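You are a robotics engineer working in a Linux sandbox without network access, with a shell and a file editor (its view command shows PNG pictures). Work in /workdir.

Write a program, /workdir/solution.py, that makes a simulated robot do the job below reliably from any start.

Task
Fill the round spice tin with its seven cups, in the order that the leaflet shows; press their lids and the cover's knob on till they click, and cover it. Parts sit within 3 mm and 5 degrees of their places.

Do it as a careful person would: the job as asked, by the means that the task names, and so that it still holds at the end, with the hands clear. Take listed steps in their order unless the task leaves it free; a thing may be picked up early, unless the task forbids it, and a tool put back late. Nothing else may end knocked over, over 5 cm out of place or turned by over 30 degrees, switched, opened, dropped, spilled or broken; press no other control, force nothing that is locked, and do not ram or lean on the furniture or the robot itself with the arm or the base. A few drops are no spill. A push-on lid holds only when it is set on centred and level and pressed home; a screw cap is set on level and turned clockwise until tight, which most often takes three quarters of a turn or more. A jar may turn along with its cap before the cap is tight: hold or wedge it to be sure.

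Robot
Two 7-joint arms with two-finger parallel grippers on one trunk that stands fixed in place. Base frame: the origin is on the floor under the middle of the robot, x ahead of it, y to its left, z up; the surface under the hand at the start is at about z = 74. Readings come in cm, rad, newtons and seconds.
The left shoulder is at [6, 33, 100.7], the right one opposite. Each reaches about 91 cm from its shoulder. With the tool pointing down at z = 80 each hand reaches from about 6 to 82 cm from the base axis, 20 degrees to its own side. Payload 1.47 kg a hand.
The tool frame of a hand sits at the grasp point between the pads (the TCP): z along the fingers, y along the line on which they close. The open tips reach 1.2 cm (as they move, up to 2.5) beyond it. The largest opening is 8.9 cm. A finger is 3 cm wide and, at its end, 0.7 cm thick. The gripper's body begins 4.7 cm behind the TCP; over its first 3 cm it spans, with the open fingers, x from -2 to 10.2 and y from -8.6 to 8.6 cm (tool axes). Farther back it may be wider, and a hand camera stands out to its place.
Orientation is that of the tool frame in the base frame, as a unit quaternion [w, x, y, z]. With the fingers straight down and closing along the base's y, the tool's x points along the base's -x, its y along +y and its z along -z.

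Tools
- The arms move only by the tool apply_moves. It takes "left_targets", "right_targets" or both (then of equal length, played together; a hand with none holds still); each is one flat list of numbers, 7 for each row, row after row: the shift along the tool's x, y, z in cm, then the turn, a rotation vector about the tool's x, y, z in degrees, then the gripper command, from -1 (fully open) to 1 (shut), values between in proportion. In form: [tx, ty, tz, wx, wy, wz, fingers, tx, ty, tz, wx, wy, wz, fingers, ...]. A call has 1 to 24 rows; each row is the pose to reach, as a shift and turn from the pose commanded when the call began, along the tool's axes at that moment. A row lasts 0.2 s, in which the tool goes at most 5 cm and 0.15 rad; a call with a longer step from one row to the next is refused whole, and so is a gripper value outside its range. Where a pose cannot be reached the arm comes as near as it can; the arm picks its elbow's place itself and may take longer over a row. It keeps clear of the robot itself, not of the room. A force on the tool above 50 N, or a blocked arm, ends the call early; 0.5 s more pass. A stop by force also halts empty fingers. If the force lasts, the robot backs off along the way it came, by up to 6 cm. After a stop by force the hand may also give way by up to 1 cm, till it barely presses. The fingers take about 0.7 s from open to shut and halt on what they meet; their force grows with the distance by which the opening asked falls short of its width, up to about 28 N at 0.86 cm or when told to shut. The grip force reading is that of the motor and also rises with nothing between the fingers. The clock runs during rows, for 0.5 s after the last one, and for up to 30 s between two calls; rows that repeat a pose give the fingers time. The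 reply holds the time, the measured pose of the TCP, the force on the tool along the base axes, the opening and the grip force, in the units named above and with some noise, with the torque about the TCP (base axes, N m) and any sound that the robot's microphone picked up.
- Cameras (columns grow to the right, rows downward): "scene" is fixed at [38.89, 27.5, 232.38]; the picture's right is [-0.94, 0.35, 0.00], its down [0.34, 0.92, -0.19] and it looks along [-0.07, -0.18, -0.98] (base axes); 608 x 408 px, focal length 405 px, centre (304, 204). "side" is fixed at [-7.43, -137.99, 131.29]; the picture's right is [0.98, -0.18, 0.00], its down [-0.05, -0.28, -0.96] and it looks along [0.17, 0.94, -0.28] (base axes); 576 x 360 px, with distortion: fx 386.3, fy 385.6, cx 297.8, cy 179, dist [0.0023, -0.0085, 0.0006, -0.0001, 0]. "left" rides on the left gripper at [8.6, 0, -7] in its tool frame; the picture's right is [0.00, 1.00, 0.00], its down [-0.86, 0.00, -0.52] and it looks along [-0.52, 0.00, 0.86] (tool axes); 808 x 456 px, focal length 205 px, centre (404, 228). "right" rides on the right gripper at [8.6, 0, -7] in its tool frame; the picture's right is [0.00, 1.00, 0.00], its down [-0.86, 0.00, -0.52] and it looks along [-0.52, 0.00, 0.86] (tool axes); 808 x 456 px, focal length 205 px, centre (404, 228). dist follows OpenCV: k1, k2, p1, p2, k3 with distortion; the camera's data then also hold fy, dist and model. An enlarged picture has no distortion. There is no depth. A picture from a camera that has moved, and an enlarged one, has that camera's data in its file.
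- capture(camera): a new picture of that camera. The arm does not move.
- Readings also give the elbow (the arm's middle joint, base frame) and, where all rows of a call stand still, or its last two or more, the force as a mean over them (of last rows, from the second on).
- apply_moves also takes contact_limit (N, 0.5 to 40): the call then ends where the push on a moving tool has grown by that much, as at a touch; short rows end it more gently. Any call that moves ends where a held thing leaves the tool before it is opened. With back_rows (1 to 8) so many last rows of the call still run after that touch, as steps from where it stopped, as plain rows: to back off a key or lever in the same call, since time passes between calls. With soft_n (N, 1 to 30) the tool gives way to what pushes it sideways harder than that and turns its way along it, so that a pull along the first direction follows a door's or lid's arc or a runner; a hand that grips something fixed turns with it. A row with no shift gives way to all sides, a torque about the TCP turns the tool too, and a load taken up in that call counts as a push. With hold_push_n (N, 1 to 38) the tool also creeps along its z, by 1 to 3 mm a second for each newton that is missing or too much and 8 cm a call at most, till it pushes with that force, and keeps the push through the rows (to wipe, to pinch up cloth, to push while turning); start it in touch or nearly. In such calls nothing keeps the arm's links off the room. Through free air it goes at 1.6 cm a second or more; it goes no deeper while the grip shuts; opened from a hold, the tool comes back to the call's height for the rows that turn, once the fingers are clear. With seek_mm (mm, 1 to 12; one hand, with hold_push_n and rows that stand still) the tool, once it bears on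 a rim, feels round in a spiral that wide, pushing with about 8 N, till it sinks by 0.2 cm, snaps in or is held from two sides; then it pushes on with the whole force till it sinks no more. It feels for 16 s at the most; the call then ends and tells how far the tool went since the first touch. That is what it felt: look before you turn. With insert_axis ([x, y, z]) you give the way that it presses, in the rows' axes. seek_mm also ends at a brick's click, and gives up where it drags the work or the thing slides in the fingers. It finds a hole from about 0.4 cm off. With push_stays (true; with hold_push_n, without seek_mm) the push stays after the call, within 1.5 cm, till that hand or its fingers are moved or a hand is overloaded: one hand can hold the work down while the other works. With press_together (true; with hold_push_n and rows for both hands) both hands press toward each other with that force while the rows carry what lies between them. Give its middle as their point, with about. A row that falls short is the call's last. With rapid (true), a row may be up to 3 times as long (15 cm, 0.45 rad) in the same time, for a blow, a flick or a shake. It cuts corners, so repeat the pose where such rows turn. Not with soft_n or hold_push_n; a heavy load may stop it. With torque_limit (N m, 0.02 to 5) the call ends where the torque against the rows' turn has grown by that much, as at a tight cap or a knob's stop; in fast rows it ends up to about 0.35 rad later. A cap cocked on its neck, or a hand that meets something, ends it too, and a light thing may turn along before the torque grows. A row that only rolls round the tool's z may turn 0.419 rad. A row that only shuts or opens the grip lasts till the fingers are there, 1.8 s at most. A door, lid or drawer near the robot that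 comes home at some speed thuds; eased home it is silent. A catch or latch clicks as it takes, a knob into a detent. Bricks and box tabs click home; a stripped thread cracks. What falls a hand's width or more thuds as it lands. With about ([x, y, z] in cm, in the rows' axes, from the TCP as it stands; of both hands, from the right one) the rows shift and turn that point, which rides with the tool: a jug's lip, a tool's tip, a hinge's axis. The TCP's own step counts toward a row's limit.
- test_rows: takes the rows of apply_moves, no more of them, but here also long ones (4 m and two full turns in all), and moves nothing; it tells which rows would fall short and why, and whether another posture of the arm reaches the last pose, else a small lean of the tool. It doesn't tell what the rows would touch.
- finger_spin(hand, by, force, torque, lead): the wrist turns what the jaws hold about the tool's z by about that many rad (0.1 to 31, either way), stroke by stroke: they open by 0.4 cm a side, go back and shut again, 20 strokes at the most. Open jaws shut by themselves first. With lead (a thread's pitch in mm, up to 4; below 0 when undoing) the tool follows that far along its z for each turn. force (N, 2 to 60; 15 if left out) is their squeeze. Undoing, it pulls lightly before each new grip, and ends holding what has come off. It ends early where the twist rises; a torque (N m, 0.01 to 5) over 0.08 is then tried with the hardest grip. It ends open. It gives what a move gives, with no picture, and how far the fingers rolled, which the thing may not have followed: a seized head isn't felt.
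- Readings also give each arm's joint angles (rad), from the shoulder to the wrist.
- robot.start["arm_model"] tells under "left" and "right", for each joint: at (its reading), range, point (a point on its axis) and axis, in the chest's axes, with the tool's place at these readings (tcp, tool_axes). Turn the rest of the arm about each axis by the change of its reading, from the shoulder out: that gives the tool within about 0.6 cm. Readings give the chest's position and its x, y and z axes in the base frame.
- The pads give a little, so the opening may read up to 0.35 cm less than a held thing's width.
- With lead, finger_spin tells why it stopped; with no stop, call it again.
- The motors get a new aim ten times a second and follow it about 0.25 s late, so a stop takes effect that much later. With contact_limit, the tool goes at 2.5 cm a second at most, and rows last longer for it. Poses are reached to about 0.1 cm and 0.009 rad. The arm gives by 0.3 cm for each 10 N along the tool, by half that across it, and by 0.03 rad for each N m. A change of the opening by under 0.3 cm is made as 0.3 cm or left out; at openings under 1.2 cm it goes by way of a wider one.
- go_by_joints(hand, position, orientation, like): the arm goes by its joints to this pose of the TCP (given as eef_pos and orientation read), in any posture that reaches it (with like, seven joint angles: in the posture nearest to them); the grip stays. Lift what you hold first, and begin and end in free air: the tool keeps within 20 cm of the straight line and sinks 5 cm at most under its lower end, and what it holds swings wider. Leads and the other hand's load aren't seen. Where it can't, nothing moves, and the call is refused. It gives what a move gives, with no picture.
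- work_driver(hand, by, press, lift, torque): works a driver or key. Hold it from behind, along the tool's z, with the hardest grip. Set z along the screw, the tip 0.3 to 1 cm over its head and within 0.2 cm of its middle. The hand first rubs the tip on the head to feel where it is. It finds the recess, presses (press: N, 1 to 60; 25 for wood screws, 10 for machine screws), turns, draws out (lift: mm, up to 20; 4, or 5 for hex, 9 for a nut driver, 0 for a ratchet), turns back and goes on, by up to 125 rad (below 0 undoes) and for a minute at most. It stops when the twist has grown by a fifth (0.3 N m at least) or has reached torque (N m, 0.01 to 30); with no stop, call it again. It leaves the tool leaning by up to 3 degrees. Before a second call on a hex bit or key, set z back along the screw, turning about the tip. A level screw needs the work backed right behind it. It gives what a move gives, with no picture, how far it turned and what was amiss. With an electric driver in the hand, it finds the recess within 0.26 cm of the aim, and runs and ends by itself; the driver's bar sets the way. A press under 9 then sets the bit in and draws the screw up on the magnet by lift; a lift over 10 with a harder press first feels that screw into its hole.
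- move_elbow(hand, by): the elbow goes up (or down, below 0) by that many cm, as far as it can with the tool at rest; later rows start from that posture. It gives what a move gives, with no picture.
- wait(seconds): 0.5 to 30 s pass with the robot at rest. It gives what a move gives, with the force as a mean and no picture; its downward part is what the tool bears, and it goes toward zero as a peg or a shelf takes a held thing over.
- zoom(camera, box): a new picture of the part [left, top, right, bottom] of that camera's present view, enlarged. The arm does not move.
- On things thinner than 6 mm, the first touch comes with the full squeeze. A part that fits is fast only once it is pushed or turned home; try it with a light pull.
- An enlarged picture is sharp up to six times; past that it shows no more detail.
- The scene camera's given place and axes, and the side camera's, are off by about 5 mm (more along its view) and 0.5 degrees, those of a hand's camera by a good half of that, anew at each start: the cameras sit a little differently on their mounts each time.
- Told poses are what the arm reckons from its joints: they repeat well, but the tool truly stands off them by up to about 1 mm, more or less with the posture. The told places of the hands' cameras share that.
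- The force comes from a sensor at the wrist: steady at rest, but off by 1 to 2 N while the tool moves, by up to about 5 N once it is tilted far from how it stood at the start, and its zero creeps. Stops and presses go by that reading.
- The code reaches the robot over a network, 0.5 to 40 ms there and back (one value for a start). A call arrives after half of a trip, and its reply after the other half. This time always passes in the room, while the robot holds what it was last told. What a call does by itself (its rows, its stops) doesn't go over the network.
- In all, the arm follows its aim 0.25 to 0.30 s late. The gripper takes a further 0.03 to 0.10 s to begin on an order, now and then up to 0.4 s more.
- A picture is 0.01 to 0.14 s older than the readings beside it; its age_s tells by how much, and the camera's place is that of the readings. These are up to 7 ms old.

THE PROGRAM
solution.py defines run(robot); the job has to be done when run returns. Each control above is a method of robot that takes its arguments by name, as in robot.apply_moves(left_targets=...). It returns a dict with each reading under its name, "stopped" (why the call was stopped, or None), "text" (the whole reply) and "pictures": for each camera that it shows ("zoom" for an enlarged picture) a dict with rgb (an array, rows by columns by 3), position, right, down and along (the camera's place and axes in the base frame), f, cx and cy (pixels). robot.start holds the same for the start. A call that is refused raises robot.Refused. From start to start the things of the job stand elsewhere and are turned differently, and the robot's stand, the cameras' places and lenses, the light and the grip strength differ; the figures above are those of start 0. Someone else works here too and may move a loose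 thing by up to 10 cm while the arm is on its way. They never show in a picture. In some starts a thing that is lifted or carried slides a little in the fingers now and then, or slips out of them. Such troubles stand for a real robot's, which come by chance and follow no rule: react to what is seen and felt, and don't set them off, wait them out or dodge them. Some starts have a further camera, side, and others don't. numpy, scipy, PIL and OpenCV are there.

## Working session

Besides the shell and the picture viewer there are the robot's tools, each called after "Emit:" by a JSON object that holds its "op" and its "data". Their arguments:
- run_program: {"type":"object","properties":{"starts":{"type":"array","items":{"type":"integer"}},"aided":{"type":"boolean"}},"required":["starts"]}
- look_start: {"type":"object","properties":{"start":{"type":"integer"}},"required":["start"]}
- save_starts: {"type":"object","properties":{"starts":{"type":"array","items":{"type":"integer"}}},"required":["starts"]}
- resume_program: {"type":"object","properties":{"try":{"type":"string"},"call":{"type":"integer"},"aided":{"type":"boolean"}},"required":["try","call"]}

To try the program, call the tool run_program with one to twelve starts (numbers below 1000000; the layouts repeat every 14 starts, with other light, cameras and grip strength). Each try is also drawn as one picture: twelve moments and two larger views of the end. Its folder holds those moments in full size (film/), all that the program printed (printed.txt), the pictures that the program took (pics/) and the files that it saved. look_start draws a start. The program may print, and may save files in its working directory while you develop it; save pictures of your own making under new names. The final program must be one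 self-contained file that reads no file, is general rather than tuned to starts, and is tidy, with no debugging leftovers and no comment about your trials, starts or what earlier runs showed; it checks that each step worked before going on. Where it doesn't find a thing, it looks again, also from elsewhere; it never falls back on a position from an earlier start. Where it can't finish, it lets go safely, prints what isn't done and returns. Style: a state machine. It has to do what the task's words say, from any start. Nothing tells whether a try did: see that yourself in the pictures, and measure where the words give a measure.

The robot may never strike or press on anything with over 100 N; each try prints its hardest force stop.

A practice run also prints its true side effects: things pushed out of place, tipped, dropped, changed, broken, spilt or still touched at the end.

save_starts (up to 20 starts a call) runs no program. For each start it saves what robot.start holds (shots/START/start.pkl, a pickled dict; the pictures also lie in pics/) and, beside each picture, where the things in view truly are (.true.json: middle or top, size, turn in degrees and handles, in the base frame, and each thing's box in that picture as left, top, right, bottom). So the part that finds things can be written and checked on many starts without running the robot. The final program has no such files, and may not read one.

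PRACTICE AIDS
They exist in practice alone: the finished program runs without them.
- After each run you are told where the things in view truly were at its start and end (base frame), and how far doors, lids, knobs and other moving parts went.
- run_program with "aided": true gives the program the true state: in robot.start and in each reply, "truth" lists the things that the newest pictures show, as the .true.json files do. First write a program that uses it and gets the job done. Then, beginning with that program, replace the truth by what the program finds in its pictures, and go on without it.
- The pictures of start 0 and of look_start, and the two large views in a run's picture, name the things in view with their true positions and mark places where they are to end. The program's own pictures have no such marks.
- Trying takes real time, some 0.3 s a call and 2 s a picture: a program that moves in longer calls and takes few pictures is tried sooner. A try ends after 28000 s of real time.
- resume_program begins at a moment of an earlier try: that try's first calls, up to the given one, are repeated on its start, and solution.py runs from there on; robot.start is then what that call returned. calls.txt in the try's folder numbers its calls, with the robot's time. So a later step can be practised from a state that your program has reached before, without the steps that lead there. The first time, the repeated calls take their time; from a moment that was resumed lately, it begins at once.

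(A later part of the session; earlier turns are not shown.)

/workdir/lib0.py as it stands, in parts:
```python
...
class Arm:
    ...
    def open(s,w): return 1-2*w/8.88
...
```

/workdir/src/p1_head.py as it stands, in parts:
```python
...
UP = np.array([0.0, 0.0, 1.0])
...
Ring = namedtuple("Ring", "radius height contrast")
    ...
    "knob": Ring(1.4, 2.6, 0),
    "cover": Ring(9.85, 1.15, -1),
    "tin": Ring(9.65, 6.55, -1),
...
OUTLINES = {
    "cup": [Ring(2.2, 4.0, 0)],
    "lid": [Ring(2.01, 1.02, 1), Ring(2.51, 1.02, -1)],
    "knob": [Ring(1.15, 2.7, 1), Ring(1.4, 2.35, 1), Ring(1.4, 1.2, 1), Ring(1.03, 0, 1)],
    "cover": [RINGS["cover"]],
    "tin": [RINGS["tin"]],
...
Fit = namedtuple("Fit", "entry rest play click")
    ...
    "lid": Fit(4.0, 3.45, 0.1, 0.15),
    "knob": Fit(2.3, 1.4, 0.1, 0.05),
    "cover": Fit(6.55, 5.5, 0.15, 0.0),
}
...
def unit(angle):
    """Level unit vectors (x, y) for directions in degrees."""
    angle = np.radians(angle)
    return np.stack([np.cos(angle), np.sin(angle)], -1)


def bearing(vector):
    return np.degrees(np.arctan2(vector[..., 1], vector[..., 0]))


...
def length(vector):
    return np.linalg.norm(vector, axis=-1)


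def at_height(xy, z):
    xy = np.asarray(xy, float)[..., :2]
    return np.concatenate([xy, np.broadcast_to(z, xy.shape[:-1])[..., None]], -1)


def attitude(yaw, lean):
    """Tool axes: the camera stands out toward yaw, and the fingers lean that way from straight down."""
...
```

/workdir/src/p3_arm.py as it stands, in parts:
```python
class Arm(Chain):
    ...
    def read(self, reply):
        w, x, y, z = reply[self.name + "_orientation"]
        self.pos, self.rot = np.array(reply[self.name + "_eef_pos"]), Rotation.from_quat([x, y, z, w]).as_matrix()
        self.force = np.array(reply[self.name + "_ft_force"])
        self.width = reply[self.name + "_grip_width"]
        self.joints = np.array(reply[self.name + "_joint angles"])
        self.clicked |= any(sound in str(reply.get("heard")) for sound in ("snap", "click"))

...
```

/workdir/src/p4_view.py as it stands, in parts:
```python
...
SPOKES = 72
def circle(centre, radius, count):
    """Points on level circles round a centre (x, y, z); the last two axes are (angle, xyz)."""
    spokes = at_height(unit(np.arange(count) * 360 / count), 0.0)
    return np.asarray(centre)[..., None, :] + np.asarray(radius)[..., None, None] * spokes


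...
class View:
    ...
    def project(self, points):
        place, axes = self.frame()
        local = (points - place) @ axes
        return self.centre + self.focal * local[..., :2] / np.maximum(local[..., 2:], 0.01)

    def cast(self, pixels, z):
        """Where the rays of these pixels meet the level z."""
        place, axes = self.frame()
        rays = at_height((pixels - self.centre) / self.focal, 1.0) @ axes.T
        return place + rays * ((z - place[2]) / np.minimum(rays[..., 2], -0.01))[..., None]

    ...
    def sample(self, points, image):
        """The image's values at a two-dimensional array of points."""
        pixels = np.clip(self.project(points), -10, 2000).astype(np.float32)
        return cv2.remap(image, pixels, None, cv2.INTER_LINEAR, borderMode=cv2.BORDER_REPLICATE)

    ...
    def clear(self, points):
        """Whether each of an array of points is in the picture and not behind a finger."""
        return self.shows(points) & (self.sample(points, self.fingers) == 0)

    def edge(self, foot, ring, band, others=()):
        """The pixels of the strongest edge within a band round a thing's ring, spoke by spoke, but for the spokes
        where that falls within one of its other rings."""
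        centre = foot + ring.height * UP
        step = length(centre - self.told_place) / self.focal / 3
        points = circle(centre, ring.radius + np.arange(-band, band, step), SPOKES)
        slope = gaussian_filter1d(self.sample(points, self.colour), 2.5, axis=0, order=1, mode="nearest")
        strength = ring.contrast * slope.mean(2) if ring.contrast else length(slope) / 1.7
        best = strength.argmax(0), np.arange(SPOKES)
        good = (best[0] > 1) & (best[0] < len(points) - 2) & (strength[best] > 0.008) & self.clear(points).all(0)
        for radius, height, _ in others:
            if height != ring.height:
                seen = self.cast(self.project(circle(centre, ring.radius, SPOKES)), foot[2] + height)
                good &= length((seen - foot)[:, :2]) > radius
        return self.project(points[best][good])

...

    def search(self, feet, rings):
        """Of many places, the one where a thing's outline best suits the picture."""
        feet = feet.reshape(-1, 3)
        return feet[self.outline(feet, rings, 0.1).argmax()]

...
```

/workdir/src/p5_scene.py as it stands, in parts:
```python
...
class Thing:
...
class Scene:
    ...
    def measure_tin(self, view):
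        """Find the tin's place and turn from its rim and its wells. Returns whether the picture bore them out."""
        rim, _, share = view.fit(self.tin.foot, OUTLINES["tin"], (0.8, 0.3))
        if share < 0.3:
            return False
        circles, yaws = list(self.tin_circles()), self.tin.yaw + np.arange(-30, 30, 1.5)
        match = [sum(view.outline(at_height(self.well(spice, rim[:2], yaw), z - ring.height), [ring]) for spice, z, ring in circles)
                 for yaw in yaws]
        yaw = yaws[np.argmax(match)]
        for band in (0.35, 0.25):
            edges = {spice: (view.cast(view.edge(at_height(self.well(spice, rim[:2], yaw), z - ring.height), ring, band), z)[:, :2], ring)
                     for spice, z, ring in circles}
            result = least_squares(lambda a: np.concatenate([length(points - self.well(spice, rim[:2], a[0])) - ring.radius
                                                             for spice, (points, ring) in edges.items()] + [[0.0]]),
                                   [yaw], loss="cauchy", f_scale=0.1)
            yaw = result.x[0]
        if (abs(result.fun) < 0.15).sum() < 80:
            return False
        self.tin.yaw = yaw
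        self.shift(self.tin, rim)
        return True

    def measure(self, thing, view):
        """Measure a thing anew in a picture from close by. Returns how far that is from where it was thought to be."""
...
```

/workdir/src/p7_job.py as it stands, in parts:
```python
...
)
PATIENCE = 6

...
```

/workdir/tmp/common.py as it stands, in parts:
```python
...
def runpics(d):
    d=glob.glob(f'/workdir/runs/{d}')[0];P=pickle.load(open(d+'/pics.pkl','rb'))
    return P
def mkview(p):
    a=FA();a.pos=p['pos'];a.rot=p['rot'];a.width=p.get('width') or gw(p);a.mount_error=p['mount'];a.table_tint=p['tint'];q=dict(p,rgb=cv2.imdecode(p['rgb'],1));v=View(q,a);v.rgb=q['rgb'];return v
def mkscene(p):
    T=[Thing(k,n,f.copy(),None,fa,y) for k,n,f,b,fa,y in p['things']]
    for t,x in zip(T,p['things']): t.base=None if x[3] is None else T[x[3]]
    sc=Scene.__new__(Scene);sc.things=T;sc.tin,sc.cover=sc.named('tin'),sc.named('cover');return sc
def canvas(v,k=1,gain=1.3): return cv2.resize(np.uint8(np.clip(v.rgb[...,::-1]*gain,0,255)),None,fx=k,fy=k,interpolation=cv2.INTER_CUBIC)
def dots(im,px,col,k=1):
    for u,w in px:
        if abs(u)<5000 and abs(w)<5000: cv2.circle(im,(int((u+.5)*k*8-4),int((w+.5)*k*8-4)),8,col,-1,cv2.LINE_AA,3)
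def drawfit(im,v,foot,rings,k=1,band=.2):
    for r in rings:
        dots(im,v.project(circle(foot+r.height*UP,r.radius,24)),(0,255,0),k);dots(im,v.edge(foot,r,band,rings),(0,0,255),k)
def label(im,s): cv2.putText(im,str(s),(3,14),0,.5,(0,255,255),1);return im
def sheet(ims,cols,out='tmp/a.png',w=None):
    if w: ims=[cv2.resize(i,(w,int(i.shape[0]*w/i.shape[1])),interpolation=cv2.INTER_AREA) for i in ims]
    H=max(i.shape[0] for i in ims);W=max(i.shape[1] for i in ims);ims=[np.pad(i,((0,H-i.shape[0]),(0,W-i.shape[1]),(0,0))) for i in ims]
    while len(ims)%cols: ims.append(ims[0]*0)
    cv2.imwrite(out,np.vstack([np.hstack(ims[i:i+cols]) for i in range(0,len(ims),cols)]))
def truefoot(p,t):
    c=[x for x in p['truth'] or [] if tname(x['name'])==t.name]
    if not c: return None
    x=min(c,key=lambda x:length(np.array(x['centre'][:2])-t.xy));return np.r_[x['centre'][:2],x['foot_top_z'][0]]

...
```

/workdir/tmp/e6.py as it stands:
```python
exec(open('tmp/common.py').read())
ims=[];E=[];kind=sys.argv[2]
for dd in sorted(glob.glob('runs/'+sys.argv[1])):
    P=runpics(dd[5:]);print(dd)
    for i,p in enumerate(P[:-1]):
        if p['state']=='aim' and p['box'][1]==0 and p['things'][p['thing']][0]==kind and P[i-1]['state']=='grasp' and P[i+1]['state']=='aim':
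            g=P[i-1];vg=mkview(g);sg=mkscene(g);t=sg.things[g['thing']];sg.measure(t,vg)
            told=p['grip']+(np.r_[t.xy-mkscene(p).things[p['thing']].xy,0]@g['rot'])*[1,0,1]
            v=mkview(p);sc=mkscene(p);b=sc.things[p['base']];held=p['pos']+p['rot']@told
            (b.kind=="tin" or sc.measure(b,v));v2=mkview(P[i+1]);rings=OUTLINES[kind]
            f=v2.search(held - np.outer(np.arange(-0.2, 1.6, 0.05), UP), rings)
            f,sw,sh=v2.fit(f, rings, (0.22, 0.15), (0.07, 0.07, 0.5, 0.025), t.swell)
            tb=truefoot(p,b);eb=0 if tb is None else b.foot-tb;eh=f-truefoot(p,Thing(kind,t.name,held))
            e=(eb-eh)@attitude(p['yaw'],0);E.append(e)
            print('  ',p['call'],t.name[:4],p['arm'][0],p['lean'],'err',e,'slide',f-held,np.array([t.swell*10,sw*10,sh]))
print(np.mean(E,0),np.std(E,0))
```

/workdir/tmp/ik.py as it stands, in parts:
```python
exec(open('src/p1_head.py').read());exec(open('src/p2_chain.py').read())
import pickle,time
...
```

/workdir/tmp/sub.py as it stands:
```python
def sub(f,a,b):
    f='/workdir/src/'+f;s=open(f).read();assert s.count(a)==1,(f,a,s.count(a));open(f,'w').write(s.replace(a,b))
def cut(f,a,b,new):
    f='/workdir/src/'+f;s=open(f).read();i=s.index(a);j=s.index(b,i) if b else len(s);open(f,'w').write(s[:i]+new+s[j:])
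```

```bash
cd /workdir; for s in 0 3; do sed -n '/== carry knob/,$p' runs/014_start$s/log.txt | grep -v miss | sed 's/stopped in row.*/STOP/; s/ q *\[.*\]//; s/apply//' | cut -c1-125 | awk -v s=$s 's==0 || /==/ || /STOP/|| /snap/'; done; cat > tmp/e8.py <<'E'
exec(open('tmp/common.py').read())
ims=[]
P=runpics(sys.argv[1])
for p in P:
    if p['state']=='survey' or p['things'][p['thing']][0] not in sys.argv[2].split(','): continue
    v=mkview(p);sc=mkscene(p);im=canvas(v);t=sc.things[p['thing']]
    f=p['pos']+p['rot']@p['grip'] if p['grip'] is not None else t.foot
    print(p['call'],p['state'],t.name,f,truefoot(p,Thing(t.kind,t.name,f)))
    drawfit(im,v,f,OUTLINES[t.kind]);ims.append(label(im,(p['call'],p['state'],int(p['lean']))))
sheet(ims,3,w=620)
E
python3 tmp/e8.py 014_start0 knob,cover
```

```text
== carry knob [ 75.87 -16.05  74.  ]
55 82.4 go_by l [72.1, 11.9, 86.74] f [-1.5, 0.8, 0.9] tq [-0.03, -0.1, -0.02] w 2.81   
56 84.7 go_by l [63.72, 29.25, 86.77] f [-1.3, 0.8, 0.7] tq [-0.02, -0.09, -0.02] w 2.81   
== aim knob [ 75.87 -16.05  74.  ]
57 zoom left [107, 0, 701, 335]
58 zoom left [244, 140, 564, 320]
== set_down knob [ 75.87 -16.05  74.  ]
59 87.0  l [69.51, 26.47, 86.81] f [-1.1, 0.9, 0.7] tq [-0.03, -0.05, -0.04] w 2.81 q    
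60 91.1  l [69.49, 26.42, 81.65] f [-1.2, 0.9, 0.7] tq [-0.03, -0.09, -0.03] w 2.81 q    
61 91.9  l [69.48, 26.47, 81.57] f [-1.3, 0.8, 0.7] tq [-0.03, -0.1, -0.02] w 2.81 q    
62 96.2  l [69.52, 26.47, 79.75] f [-1.4, 0.8, 0.9] tq [-0.01, -0.08, -0.02] w 2.81 q    
== release knob [ 75.87 -16.05  74.  ]
63 97.2  l [69.52, 26.46, 79.75] f [-1.5, 0.8, 1.1] tq [-0.01, -0.09, -0.01] w 3.45 q    
64 98.5  l [69.45, 26.46, 86.66] f [-1.4, 0.8, 0.9] tq [-0.03, -0.1, -0.01] w 3.45 q    
65 99.9  l [63.58, 29.31, 86.78] f [-1.2, 0.7, 0.9] tq [-0.03, -0.09, -0.02] w 3.45 q    
== check knob [70.93 25.75 75.4 ]
66 zoom left [107, 0, 701, 335]
== choose knob [71.05 25.69 75.4 ]
== press knob [71.05 25.69 75.4 ]
67 102.1 go_by l [66.05, 27.97, 86.35] f [-0.7, 0.3, 0.4] tq [-0.02, -0.09, -0.01] w 3.45   
68 103.5 go_by l [68.47, 26.39, 85.96] f [-0.2, -0.2, 0.2] tq [0.03, -0.04, 0.0] w 3.45   
69 104.4 go_by l [69.03, 25.94, 85.97] f [-0.2, -0.1, 0.0] tq [0.02, -0.03, 0.0] w 3.45   
70 zoom left [107, 0, 701, 335]
71 106.2  l [70.87, 25.83, 85.91] f [0.0, -0.2, 0.0] tq [0.03, 0.0, 0.0] w 0.0 q    
72 110.0  l [70.89, 25.8, 81.33] f [0.0, 0.0, 0.1] tq [0.01, -0.01, 0.0] w 0.0 q    
73 111.3  l [70.89, 25.82, 81.34] f [0.0, 0.0, 0.0] tq [0.01, 0.01, 0.0] w 0.0 q    
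74 113.7  l [70.9, 25.82, 80.67] f [0.0, -0.2, 0.5] tq [0.04, -0.01, 0.0] w 0.0 q  STOP
75 114.9  l [70.9, 25.83, 80.67] f [0.1, -0.1, 0.3] tq [0.04, 0.02, 0.01] w 0.0 q  STOP
76 116.3  l [70.92, 25.84, 80.66] f [-1.8, 0.2, 4.6] tq [0.0, 0.09, 0.0] w 0.0 q    
77 117.8  l [70.91, 25.85, 80.66] f [-2.5, -0.4, 8.5] tq [0.03, 0.12, 0.01] w 0.0 q    
78 119.4  l [70.92, 25.84, 80.65] f [-4.1, 0.5, 12.5] tq [0.03, 0.21, 0.01] w 0.0 q    
79 120.9  l [70.91, 25.85, 80.64] f [-4.7, 0.1, 16.3] tq [0.04, 0.25, 0.0] w 0.0 q    
80 122.5  l [70.89, 25.84, 80.64] f [-4.6, 0.5, 19.6] tq [0.06, 0.26, 0.0] w 0.0 q    
81 124.0  l [70.88, 25.85, 80.63] f [-4.7, 0.2, 23.4] tq [0.04, 0.24, 0.0] w 0.0 q    
82 125.6  l [70.86, 25.87, 80.62] f [-4.9, -0.1, 27.2] tq [0.01, 0.22, 0.0] w 0.0 q    
83 127.1  l [70.83, 25.85, 80.55] f [-2.9, 0.3, 29.4] tq [0.02, 0.32, -0.02] w 0.0 q   snap 
84 129.5  l [70.87, 25.88, 80.84] f [-0.1, -0.3, 0.0] tq [0.05, -0.02, -0.01] w 0.0 q    
85 130.8  l [70.86, 25.81, 87.22] f [-0.1, -0.4, 0.3] tq [0.06, -0.01, 0.0] w 0.0 q    
86 131.8  l [68.9, 25.95, 86.0] f [-0.1, -0.2, -0.2] tq [0.03, 0.0, 0.0] w 4.0 q    
== check knob [70.9  25.79 75.35]
87 zoom left [107, 0, 701, 335]
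== choose knob [70.89 25.79 75.35]
== look cover [70.93 25.73 74.  ]
88 135.1 go_by l [63.3, 3.48, 88.0] f [0.2, -0.1, -0.1] tq [0.01, 0.04, 0.0] w 4.0   
89 zoom left [107, 0, 701, 335]
90 136.4 go_by l [69.03, 26.24, 88.01] f [0.0, -0.1, 0.2] tq [0.03, 0.0, -0.02] w 4.0   
91 zoom left [107, 0, 701, 335]
== grasp cover [70.95 25.86 74.  ]
92 138.8  l [70.96, 25.87, 88.01] f [0.3, -0.3, 0.0] tq [0.04, 0.06, 0.0] w 4.28 q    
93 142.5  l [70.94, 25.83, 83.22] f [-0.1, -0.3, 0.1] tq [0.05, -0.02, 0.01] w 4.28 q    
94 146.3  l [70.92, 25.87, 78.4] f [0.1, -0.2, 0.1] tq [0.04, 0.02, 0.0] w 4.28 q    
95 zoom left [107, 0, 701, 335]
96 147.1  l [70.89, 25.75, 78.44] f [0.1, -0.1, 0.0] tq [0.02, 0.03, 0.0] w 4.28 q    
97 148.0  l [70.89, 25.76, 78.45] f [0.2, -0.3, 0.1] tq [0.03, 0.03, 0.0] w 2.76 q    
98 149.6  l [70.91, 25.82, 87.97] f [0.0, -0.1, -1.9] tq [0.03, 0.0, 0.0] w 2.76 q    
== carry cover [70.91 25.78 74.  ]
99 151.6 go_by l [63.31, 3.44, 87.98] f [0.1, -0.2, -1.9] tq [0.05, 0.02, -0.01] w 2.76   
== aim cover [70.91 25.78 74.  ]
100 zoom left [107, 0, 701, 335]
== set_down cover [70.91 25.78 74.  ]
101 152.4  l [65.07, 2.59, 88.08] f [-0.1, -0.5, -1.5] tq [0.06, -0.02, 0.0] w 2.76 q    
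102 155.6  l [65.0, 2.4, 85.52] f [0.0, -0.1, -1.7] tq [0.02, 0.0, 0.0] w 2.76 q    
103 156.3  l [64.99, 2.4, 85.47] f [0.0, -0.3, -1.6] tq [0.05, 0.0, -0.01] w 2.76 q    
104 160.5  l [65.03, 2.4, 84.07] f [0.0, -0.1, -1.4] tq [0.05, -0.03, -0.01] w 2.76 q  STOP
105 161.7  l [65.03, 2.4, 84.07] f [0.1, -0.2, -1.7] tq [0.06, -0.01, 0.0] w 2.76 q  STOP
== release cover [70.91 25.78 74.  ]
106 163.1  l [65.07, 2.42, 84.03] f [-0.2, -0.3, 0.0] tq [0.06, -0.03, 0.0] w 3.31 q    
107 164.0  l [65.0, 2.4, 87.25] f [0.0, 0.0, -0.2] tq [0.02, 0.01, 0.0] w 3.31 q    
108 164.9  l [63.21, 3.25, 87.96] f [-0.2, -0.2, 0.0] tq [0.04, -0.02, -0.01] w 3.31 q    
== check cover [65.03  2.38 79.5 ]
109 zoom left [107, 0, 701, 335]
== choose cover [65.01  2.4  79.5 ]
== finish cover [65.01  2.4  79.5 ]
110 166.3 go_by l [57.11, 13.2, 92.17] f [0.1, -0.3, 0.3] tq [0.05, 0.01, 0.0] w 3.31   
111 168.0 go_by l [48.02, 22.76, 97.0] f [-0.1, -0.3, -0.1] tq [0.05, 0.01, 0.0] w 3.31   
112 169.4 go_by l [37.5, 29.53, 101.93] f [0.1, -0.1, 0.0] tq [0.02, 0.02, 0.0] w 3.31   
113 170.5 go_by l [28.0, 33.05, 105.97] f [0.0, -0.4, 0.1] tq [0.06, -0.01, 0.0] w 3.31   
== carry knob [ 42.84 -34.57  74.  ]
== aim knob [ 42.84 -34.57  74.  ]
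== set_down knob [ 42.84 -34.57  74.  ]
== release knob [ 42.84 -34.57  74.  ]
== check knob [64.28 30.18 75.4 ]
== choose knob [64.26 30.32 75.4 ]
== press knob [64.26 30.32 75.4 ]
74 117.8  l [64.41, 30.36, 80.65] f [0.0, -0.4, 0.8] tq [0.03, 0.03, 0.0] w 0.0 q  STOP
75 119.0  l [64.39, 30.4, 80.65] f [0.1, -0.1, 0.9] tq [0.02, 0.01, 0.0] w 0.0 q  STOP
82 129.7  l [64.33, 30.36, 80.51] f [-4.4, -0.9, 30.3] tq [0.06, 0.45, 0.01] w 0.0 q   snap 
== check knob [64.39 30.41 75.35]
== choose knob [64.4  30.38 75.35]
== look cover [64.25 30.22 74.  ]
== grasp cover [64.5  30.43 74.  ]
== carry cover [64.43 30.35 74.  ]
== aim cover [64.43 30.35 74.  ]
== set_down cover [64.43 30.35 74.  ]
103 159.6  l [58.46, 6.72, 84.13] f [0.8, -0.5, -1.9] tq [0.07, 0.03, 0.01] w 2.76 q  STOP
104 160.8  l [58.46, 6.72, 84.13] f [0.8, -0.4, -2.0] tq [0.05, 0.02, 0.01] w 2.76 q  STOP
== release cover [64.43 30.35 74.  ]
== check cover [58.55  6.77 79.5 ]
== choose cover [58.5  6.7 79.5]
== finish cover [58.5  6.7 79.5]
47 look knob [ 75.89 -16.37  74.  ] [ 76.  -16.4  74. ]
51 grasp knob [ 75.41 -16.02  74.  ] [ 76.  -16.4  74. ]
57 aim knob [65.09 28.54 83.51] [65.4 28.4 83.5]
58 aim knob [65.09 28.54 83.51] [65.4 28.4 83.5]
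66 check knob [70.93 25.75 75.4 ] [71.  25.7 75.4]
70 press knob [71.05 25.69 75.4 ] [71.  25.7 75.4]
87 check knob [70.9  25.79 75.35] [70.9 25.7 75.3]
89 look cover [70.93 25.73 74.  ] [70.9 25.7 74. ]
91 look cover [70.93 25.73 74.  ] [70.9 25.7 74. ]
95 grasp cover [70.95 25.86 74.  ] [70.9 25.7 74. ]
100 aim cover [63.32  3.42 83.53] [63.3  3.4 83.5]
109 check cover [65.03  2.38 79.5 ] [65.1  2.3 79.6]
```

View /workdir/tmp/a.png

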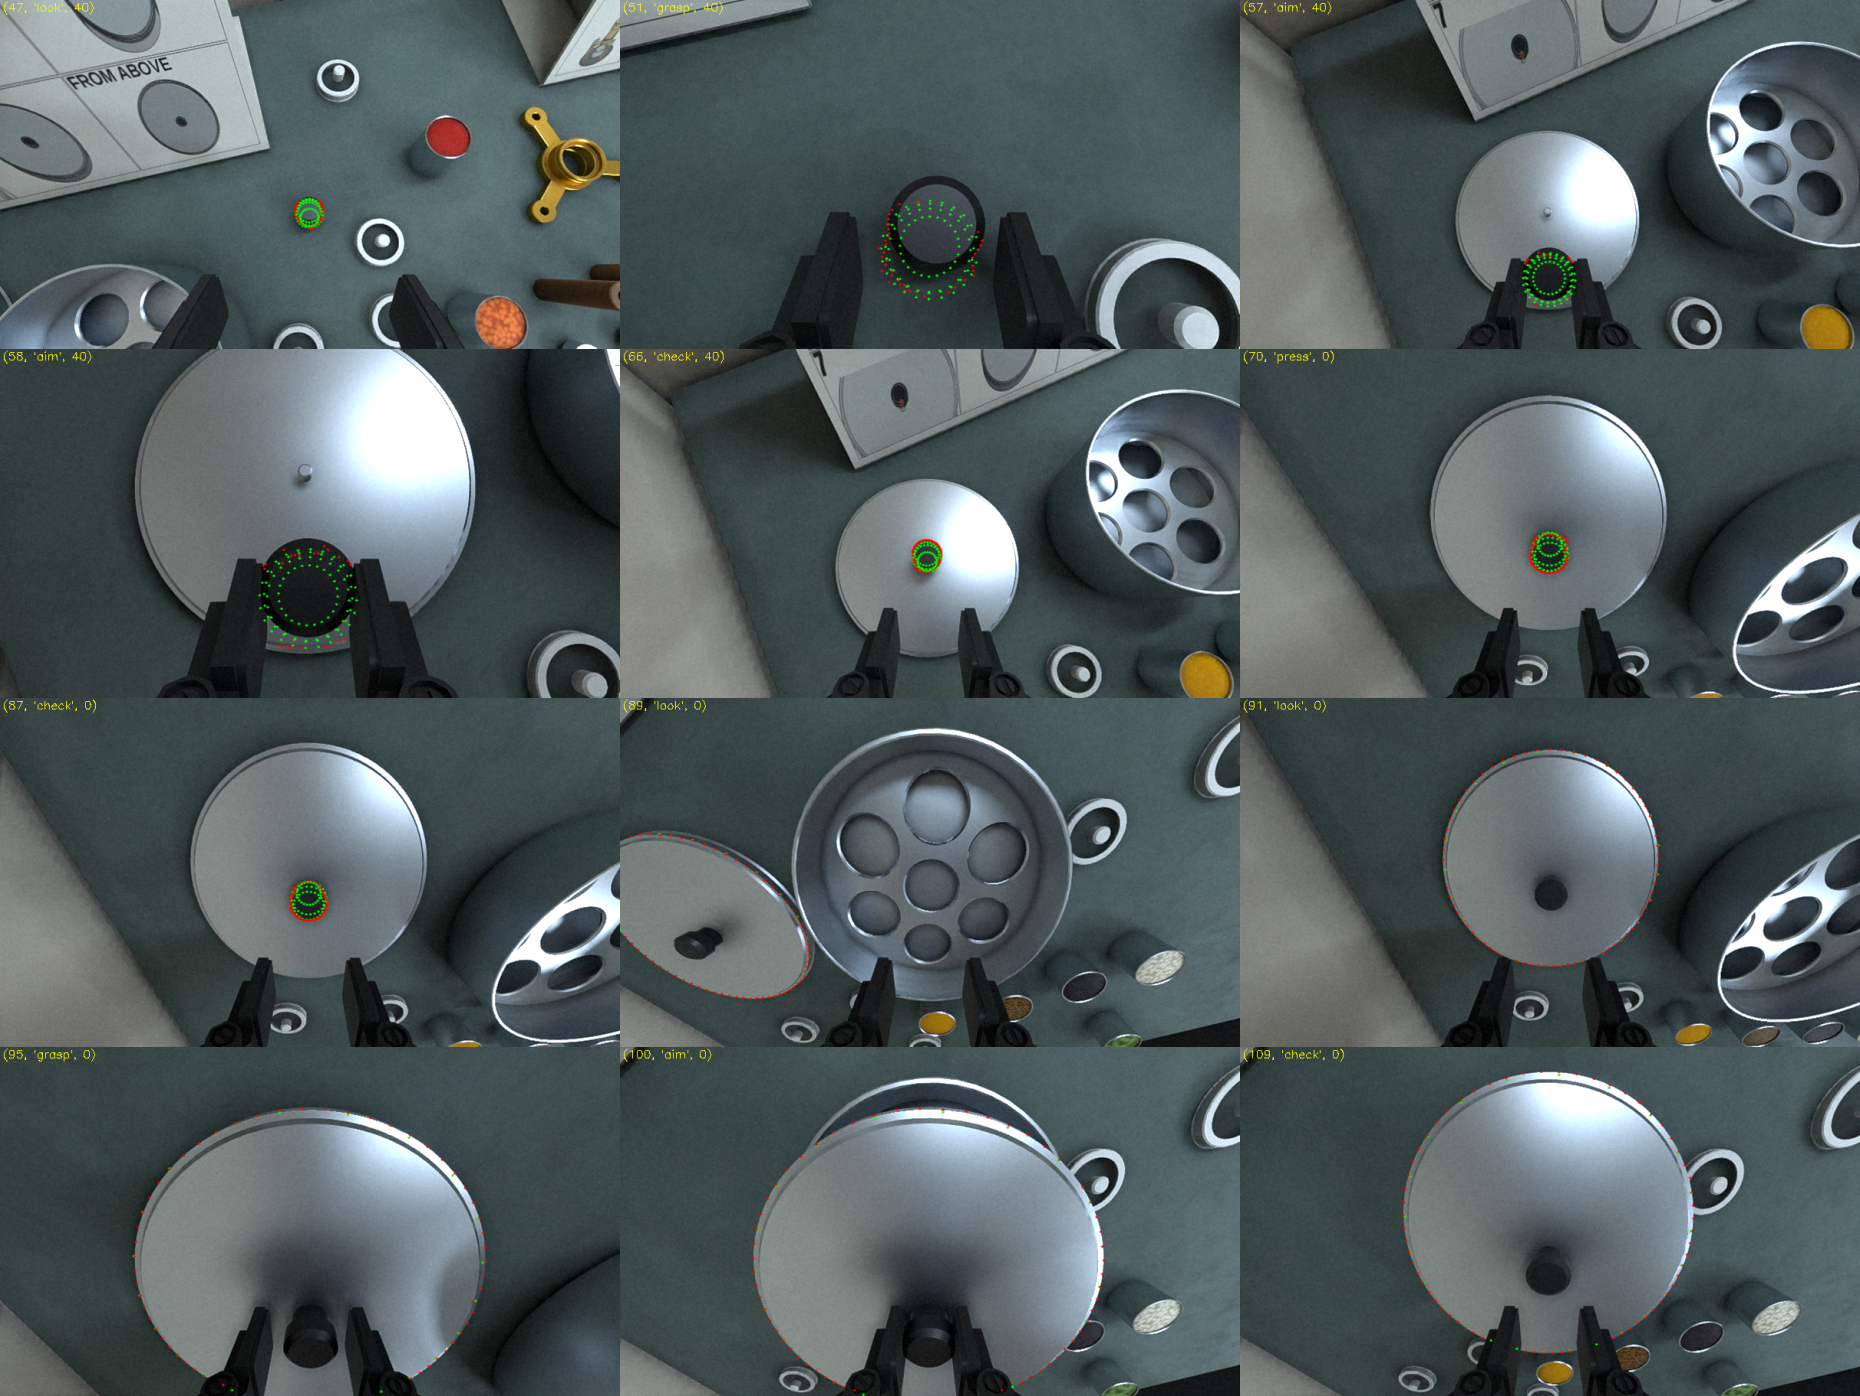

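```bash
cd /workdir; cat > tmp/e9.py <<'E'
exec(open('tmp/common.py').read())
ims=[]
R=[Ring(1.15,2.7,1),Ring(1.4,2.4,1),Ring(1.4,1.4,1),Ring(1.03,0,1)]
for d,calls in (('014_start0',(47,51,58,89,95,109)),('014_start3',None)):
  for p in runpics(d):
    if p['state']=='survey' or calls and p['call'] not in calls: continue
    v=mkview(p);f=truefoot(p,Thing('knob','knob',p['pos']))
    if f is None or len(ims)>=15: continue
    c=v.project(f+1.4*UP);r=2.3*v.focal/length(f+1.4*UP-v.told_place);k=180/r
    M=np.float32([[k,0,180-k*c[0]],[0,k,180-k*c[1]]])
    im=cv2.warpAffine(np.uint8(255*(v.rgb[...,::-1]/255.)**.55),M,(360,360),flags=cv2.INTER_CUBIC)
    for q in R: dots(im,(v.project(circle(f+q.height*UP,q.radius,16))-c)*k+180,(0,255,0))
    ims.append(label(im,(p['call'],p['state'],int(p['lean']))))
sheet(ims,5)
E
python3 tmp/e9.py
```

```text
(no output)
```

View /workdir/tmp/a.png

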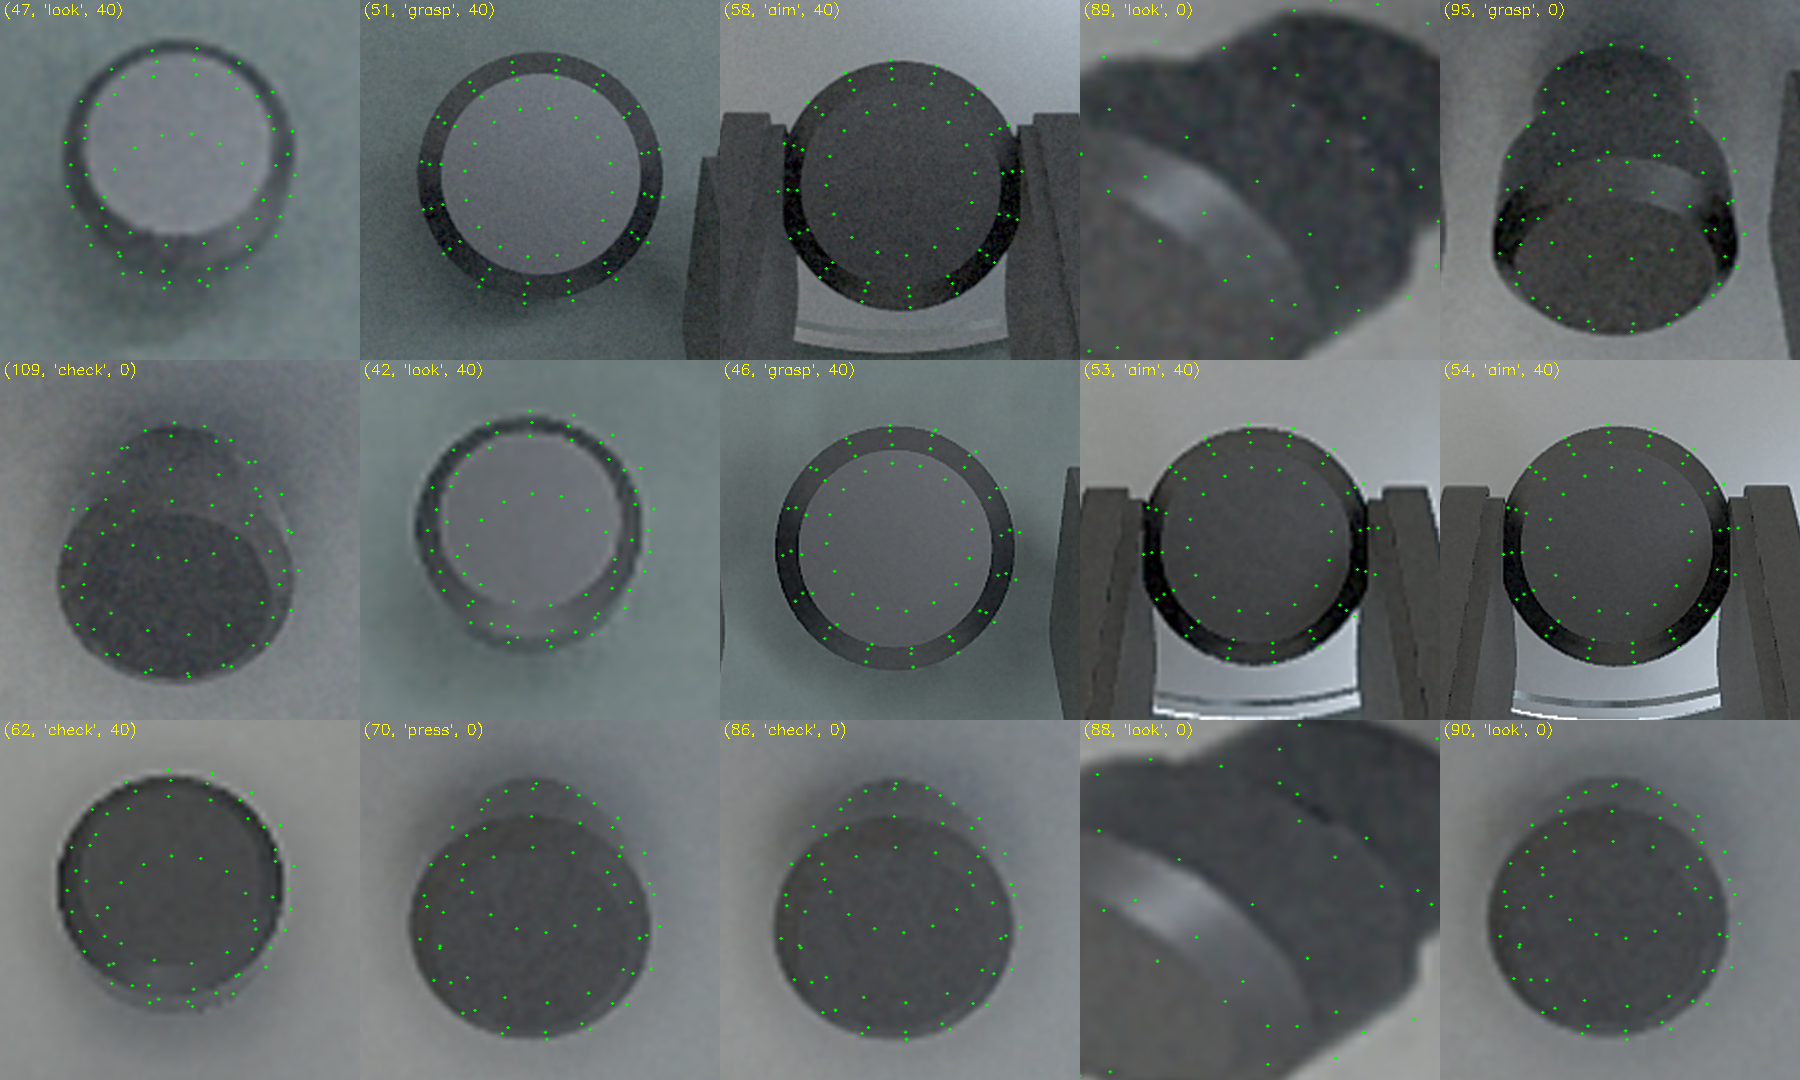

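```bash
cd /workdir; cat > tmp/e10.py <<'E'
exec(open('tmp/common.py').read())
def polar(v,c,r0,r1,H=220):
    rr=np.linspace(r0,r1,H);a0=bearing((v.told_place-c)[:2]);ang=a0+np.arange(-180,180,.6)
    pts=c+rr[:,None,None]*at_height(unit(ang),0.)
    im=np.uint8(255*(v.sample(pts,v.rgb.astype(np.float32))[...,::-1]/255)**.7).copy()
    for r in np.arange(np.ceil(r0*10),r1*10)/10:
        y=int(round((r-r0)/(r1-r0)*(H-1)));cv2.line(im,(0,y),(8 if round(r*10)%5 else 20,y),(0,255,0),1)
    return im
ims=[]
for d,calls in (('014_start0',(57,58,70,95,100,109)),('014_start3',(53,54,70,94,99,107))):
  for p in runpics(d):
    if p['call'] not in calls: continue
    v=mkview(p);f=truefoot(p,Thing('cover','cover',p['pos']))
    ims.append(label(polar(v,f+1.3*UP,9.0,11.2),(p['call'],p['state'],np.round(np.r_[length((v.told_place-f)[:2]),(v.told_place-f)[2]]))))
print([t for t in p['truth'] if 'cover' in t['name']])
sheet(ims,3)
E
python3 tmp/e10.py
```

```text
[{'name': 'big steel cover', 'centre': [58.5, 6.6, 80.8], 'size': [20.2, 20.2, 2.4], 'yaw': 66.0, 'tilt': 0, 'foot_top_z': [79.6, 81.9]}, {'name': 'black cover knob', 'centre': [58.5, 6.6, 82.3], 'size': [2.8, 2.8, 2.7], 'yaw': -120.0, 'tilt': 0, 'foot_top_z': [80.9, 83.6]}]
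```

View /workdir/tmp/a.png

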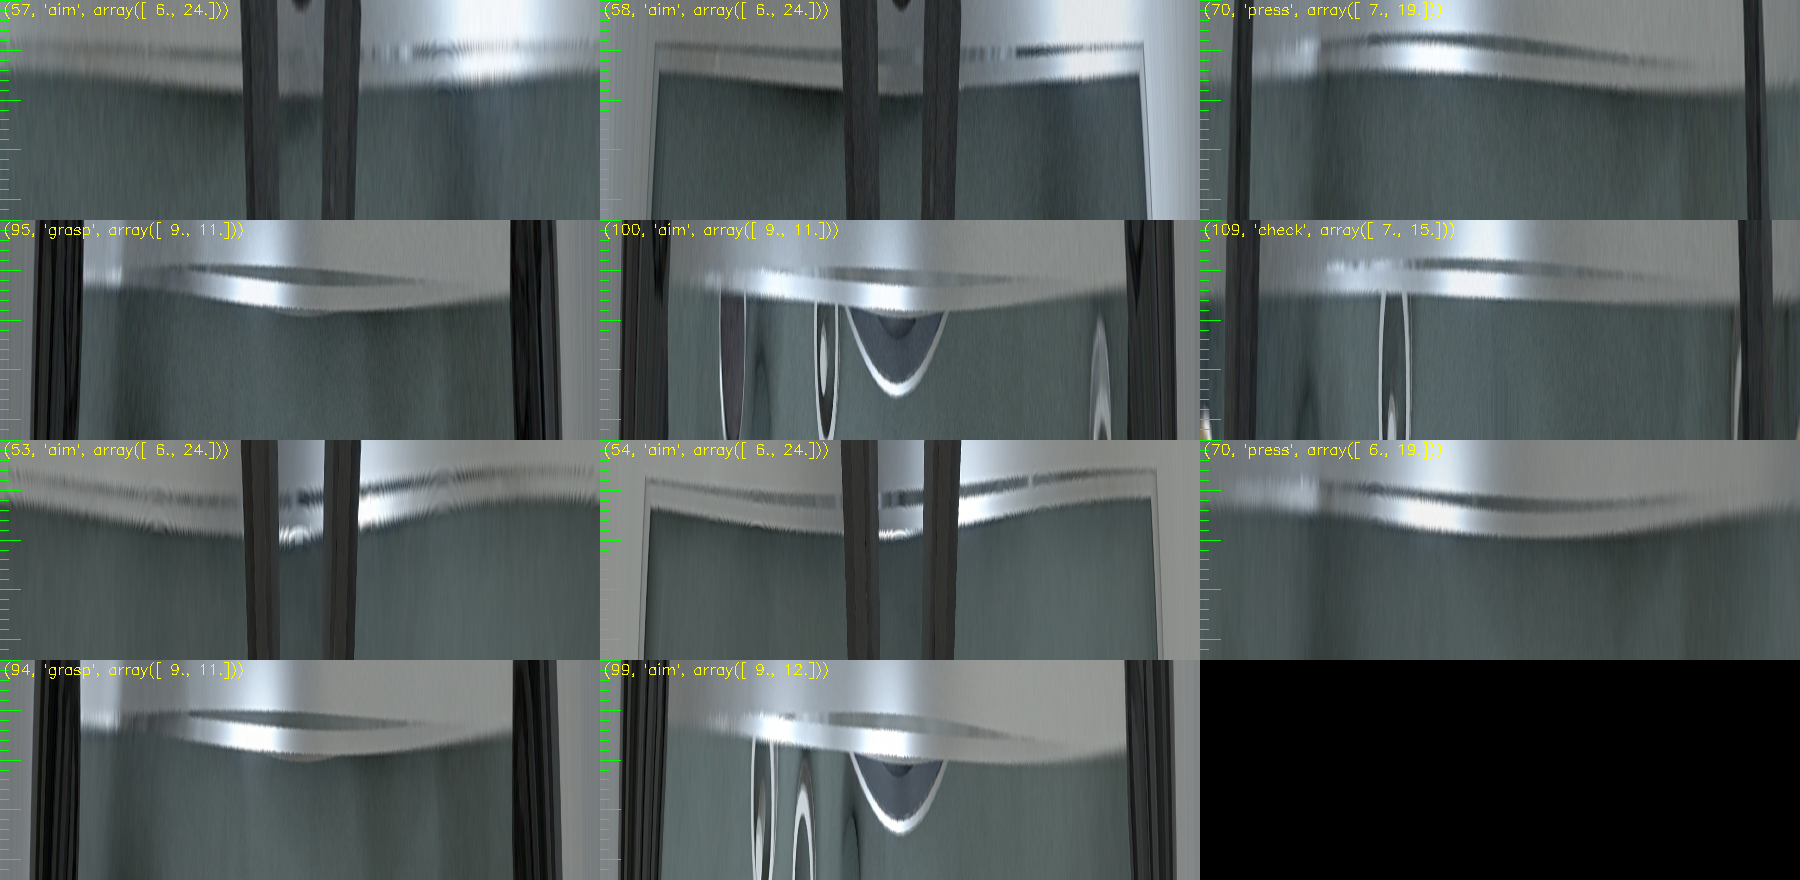

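```bash
cd /workdir; python3 - <<'E'
exec(open('/workdir/tmp/sub.py').read())
cut('p4_view.py','    def edge(self','    def search','''    def bared(self, foot, ring, rings):
        """For each spoke of one of a thing's rings, whether no higher ring hides it."""
        pixels = self.project(circle(foot + ring.height * UP, ring.radius, SPOKES))
        return np.all([(length((self.cast(pixels, foot[2] + height) - foot)[:, :2]) > radius) | (height <= ring.height)
                       for radius, height, _ in rings], 0)

    def edge(self, foot, ring, band, rings):
        """The pixels of the strongest edge within a band round one of a thing's rings, spoke by spoke."""
        centre = foot + ring.height * UP
        step = length(centre - self.told_place) / self.focal / 3
        points = circle(centre, ring.radius + np.arange(-band, band, step), SPOKES)
        slope = gaussian_filter1d(self.sample(points, self.colour), 2.5, axis=0, order=1, mode="nearest")
        strength = ring.contrast * slope.mean(2) if ring.contrast else length(slope) / 1.7
        best = strength.argmax(0), np.arange(SPOKES)
        good = (best[0] > 1) & (best[0] < len(points) - 2) & (strength[best] > 0.008)
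        return self.project(points[best][good & self.clear(points).all(0) & self.bared(foot, ring, rings)])

    def outline(self, feet, rings, reach=0.2):
        """For each of some places close together, how much of a thing's rings would lie on edges that run along them."""
        feet, score = np.atleast_2d(feet), 0.0
        for ring in rings:
            points = circle(feet[:, None] + ring.height * UP, ring.radius + np.array([-reach, 0, reach]), SPOKES)
            inner, on, outer = self.sample(points.reshape(-1, SPOKES, 3), self.colour).reshape(points.shape).swapaxes(0, 1)
            if ring.contrast:
                across = np.maximum(0, 1.7 * ring.contrast * (outer - inner).mean(-1))
            else:
                across = np.maximum(length(outer - on), length(on - inner))
            along = length(on - np.roll(on, 2, 1))
            seen = self.clear(points[:, 1]) & self.bared(feet.mean(0), ring, rings)
            score += (across / (across + along + 0.15) * seen).mean(1)
        return score

''')
sub('p5_scene.py','z - ring.height), ring, band), z)','z - ring.height), ring, band, [ring]), z)')
sub('p1_head.py','"knob": [Ring(1.15, 2.7, 1), Ring(1.4, 2.35, 1), Ring(1.4, 1.2, 1), Ring(1.03, 0, 1)],','"knob": [Ring(1.4, 2.35, 1), Ring(1.12, 2.7, 0), Ring(1.4, 1.3, 1), Ring(1.03, 0, 1)],')
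sub('p1_head.py','Ring(9.85, 1.15, -1)','Ring(9.92, 1.13, -1)')
sub('p1_head.py','Fit(2.3, 1.4, 0.1, 0.05)','Fit(2.35, 1.4, 0.1, 0.1)')
sub('p1_head.py','Fit(6.55, 5.5, 0.15, 0.0)','Fit(6.55, 5.6, 0.15, 0.0)')
sub('p7_job.py','PATIENCE = 6','PATIENCE = 10')
E
cat > tmp/e11.py <<'E'
exec(open('tmp/common.py').read())
rng=np.random.default_rng(0)
for dd in sorted(glob.glob('runs/'+sys.argv[1])):
  for p in runpics(dd[5:]):
    if p['state']=='survey' or p['things'][p['thing']][0] not in sys.argv[2].split(','): continue
    v=mkview(p);sc=mkscene(p);t=sc.things[p['thing']];f=truefoot(p,Thing(t.kind,t.name,p['pos']))
    if f is None or p['state']=='look' and length(f[:2]-p['pos'][:2])>12: continue
    R=[]
    for k in range(4):
        t.foot=f+np.r_[rng.uniform(-.6,.6,2),0]
        try: sc.measure(t,v);R.append(np.r_[(t.foot-f)@attitude(p['yaw'],0)[:,:2],t.swell*10])
        except Trouble: R.append([9,9,9])
    print(p['call'],p['state'],t.name,p['lean'],np.mean(R,0),np.ptp(R,axis=0).max().round(2))
E
python3 tmp/e11.py '014*' knob,cover | paste - -; python3 tmp/e6.py '013*' lid | tail -1;python3 tmp/e6.py '013*' cup | tail -1; sh tmp/build.sh
```

```text
47 look knob 40.0 [ 0.09 -0.02  0.05] 0.02	51 grasp knob 40.0 [ 0.07 -0.02  0.06] 0.0
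57 aim knob 40.0 [-0.03 -0.   -0.  ] 0.01	58 aim knob 40.0 [-0.02  0.01  0.03] 0.0
66 check knob 40.0 [ 0.01 -0.01 -0.15] 0.01	70 press knob 0.0 [-0.11 -0.08  0.03] 0.01
87 check knob 0.0 [-0.04 -0.09  0.02] 0.01	91 look cover 0.0 [ 0.03 -0.16 -0.01] 0.0
95 grasp cover 0.0 [-0.02 -0.08  0.02] 0.0	100 aim cover 0.0 [ 0.   -0.03  0.02] 0.0
109 check cover 0.0 [-0.09 -0.05 -0.01] 0.0	42 look knob 40.0 [-0.08 -0.14 -0.05] 0.01
46 grasp knob 40.0 [-0.03 -0.08  0.02] 0.0	53 aim knob 40.0 [-0.04 -0.07 -0.15] 0.0
54 aim knob 40.0 [-0.03 -0.06 -0.02] 0.0	62 check knob 40.0 [-0.07 -0.13 -0.1 ] 0.03
70 press knob 0.0 [-0.01 -0.11  0.04] 0.01	86 check knob 0.0 [-0.02 -0.08  0.02] 0.01
90 look cover 0.0 [ 0.09 -0.13  0.01] 0.0	94 grasp cover 0.0 [ 0.01 -0.06  0.04] 0.0
99 aim cover 0.0 [-0.03 -0.13  0.14] 0.01	108 check cover 0.0 [-0.   -0.09 -0.  ] 0.0
[0.01 0.   0.04] [0.07 0.06 0.06]
[0.04 0.03 0.  ] [0.08 0.06 0.08]
```

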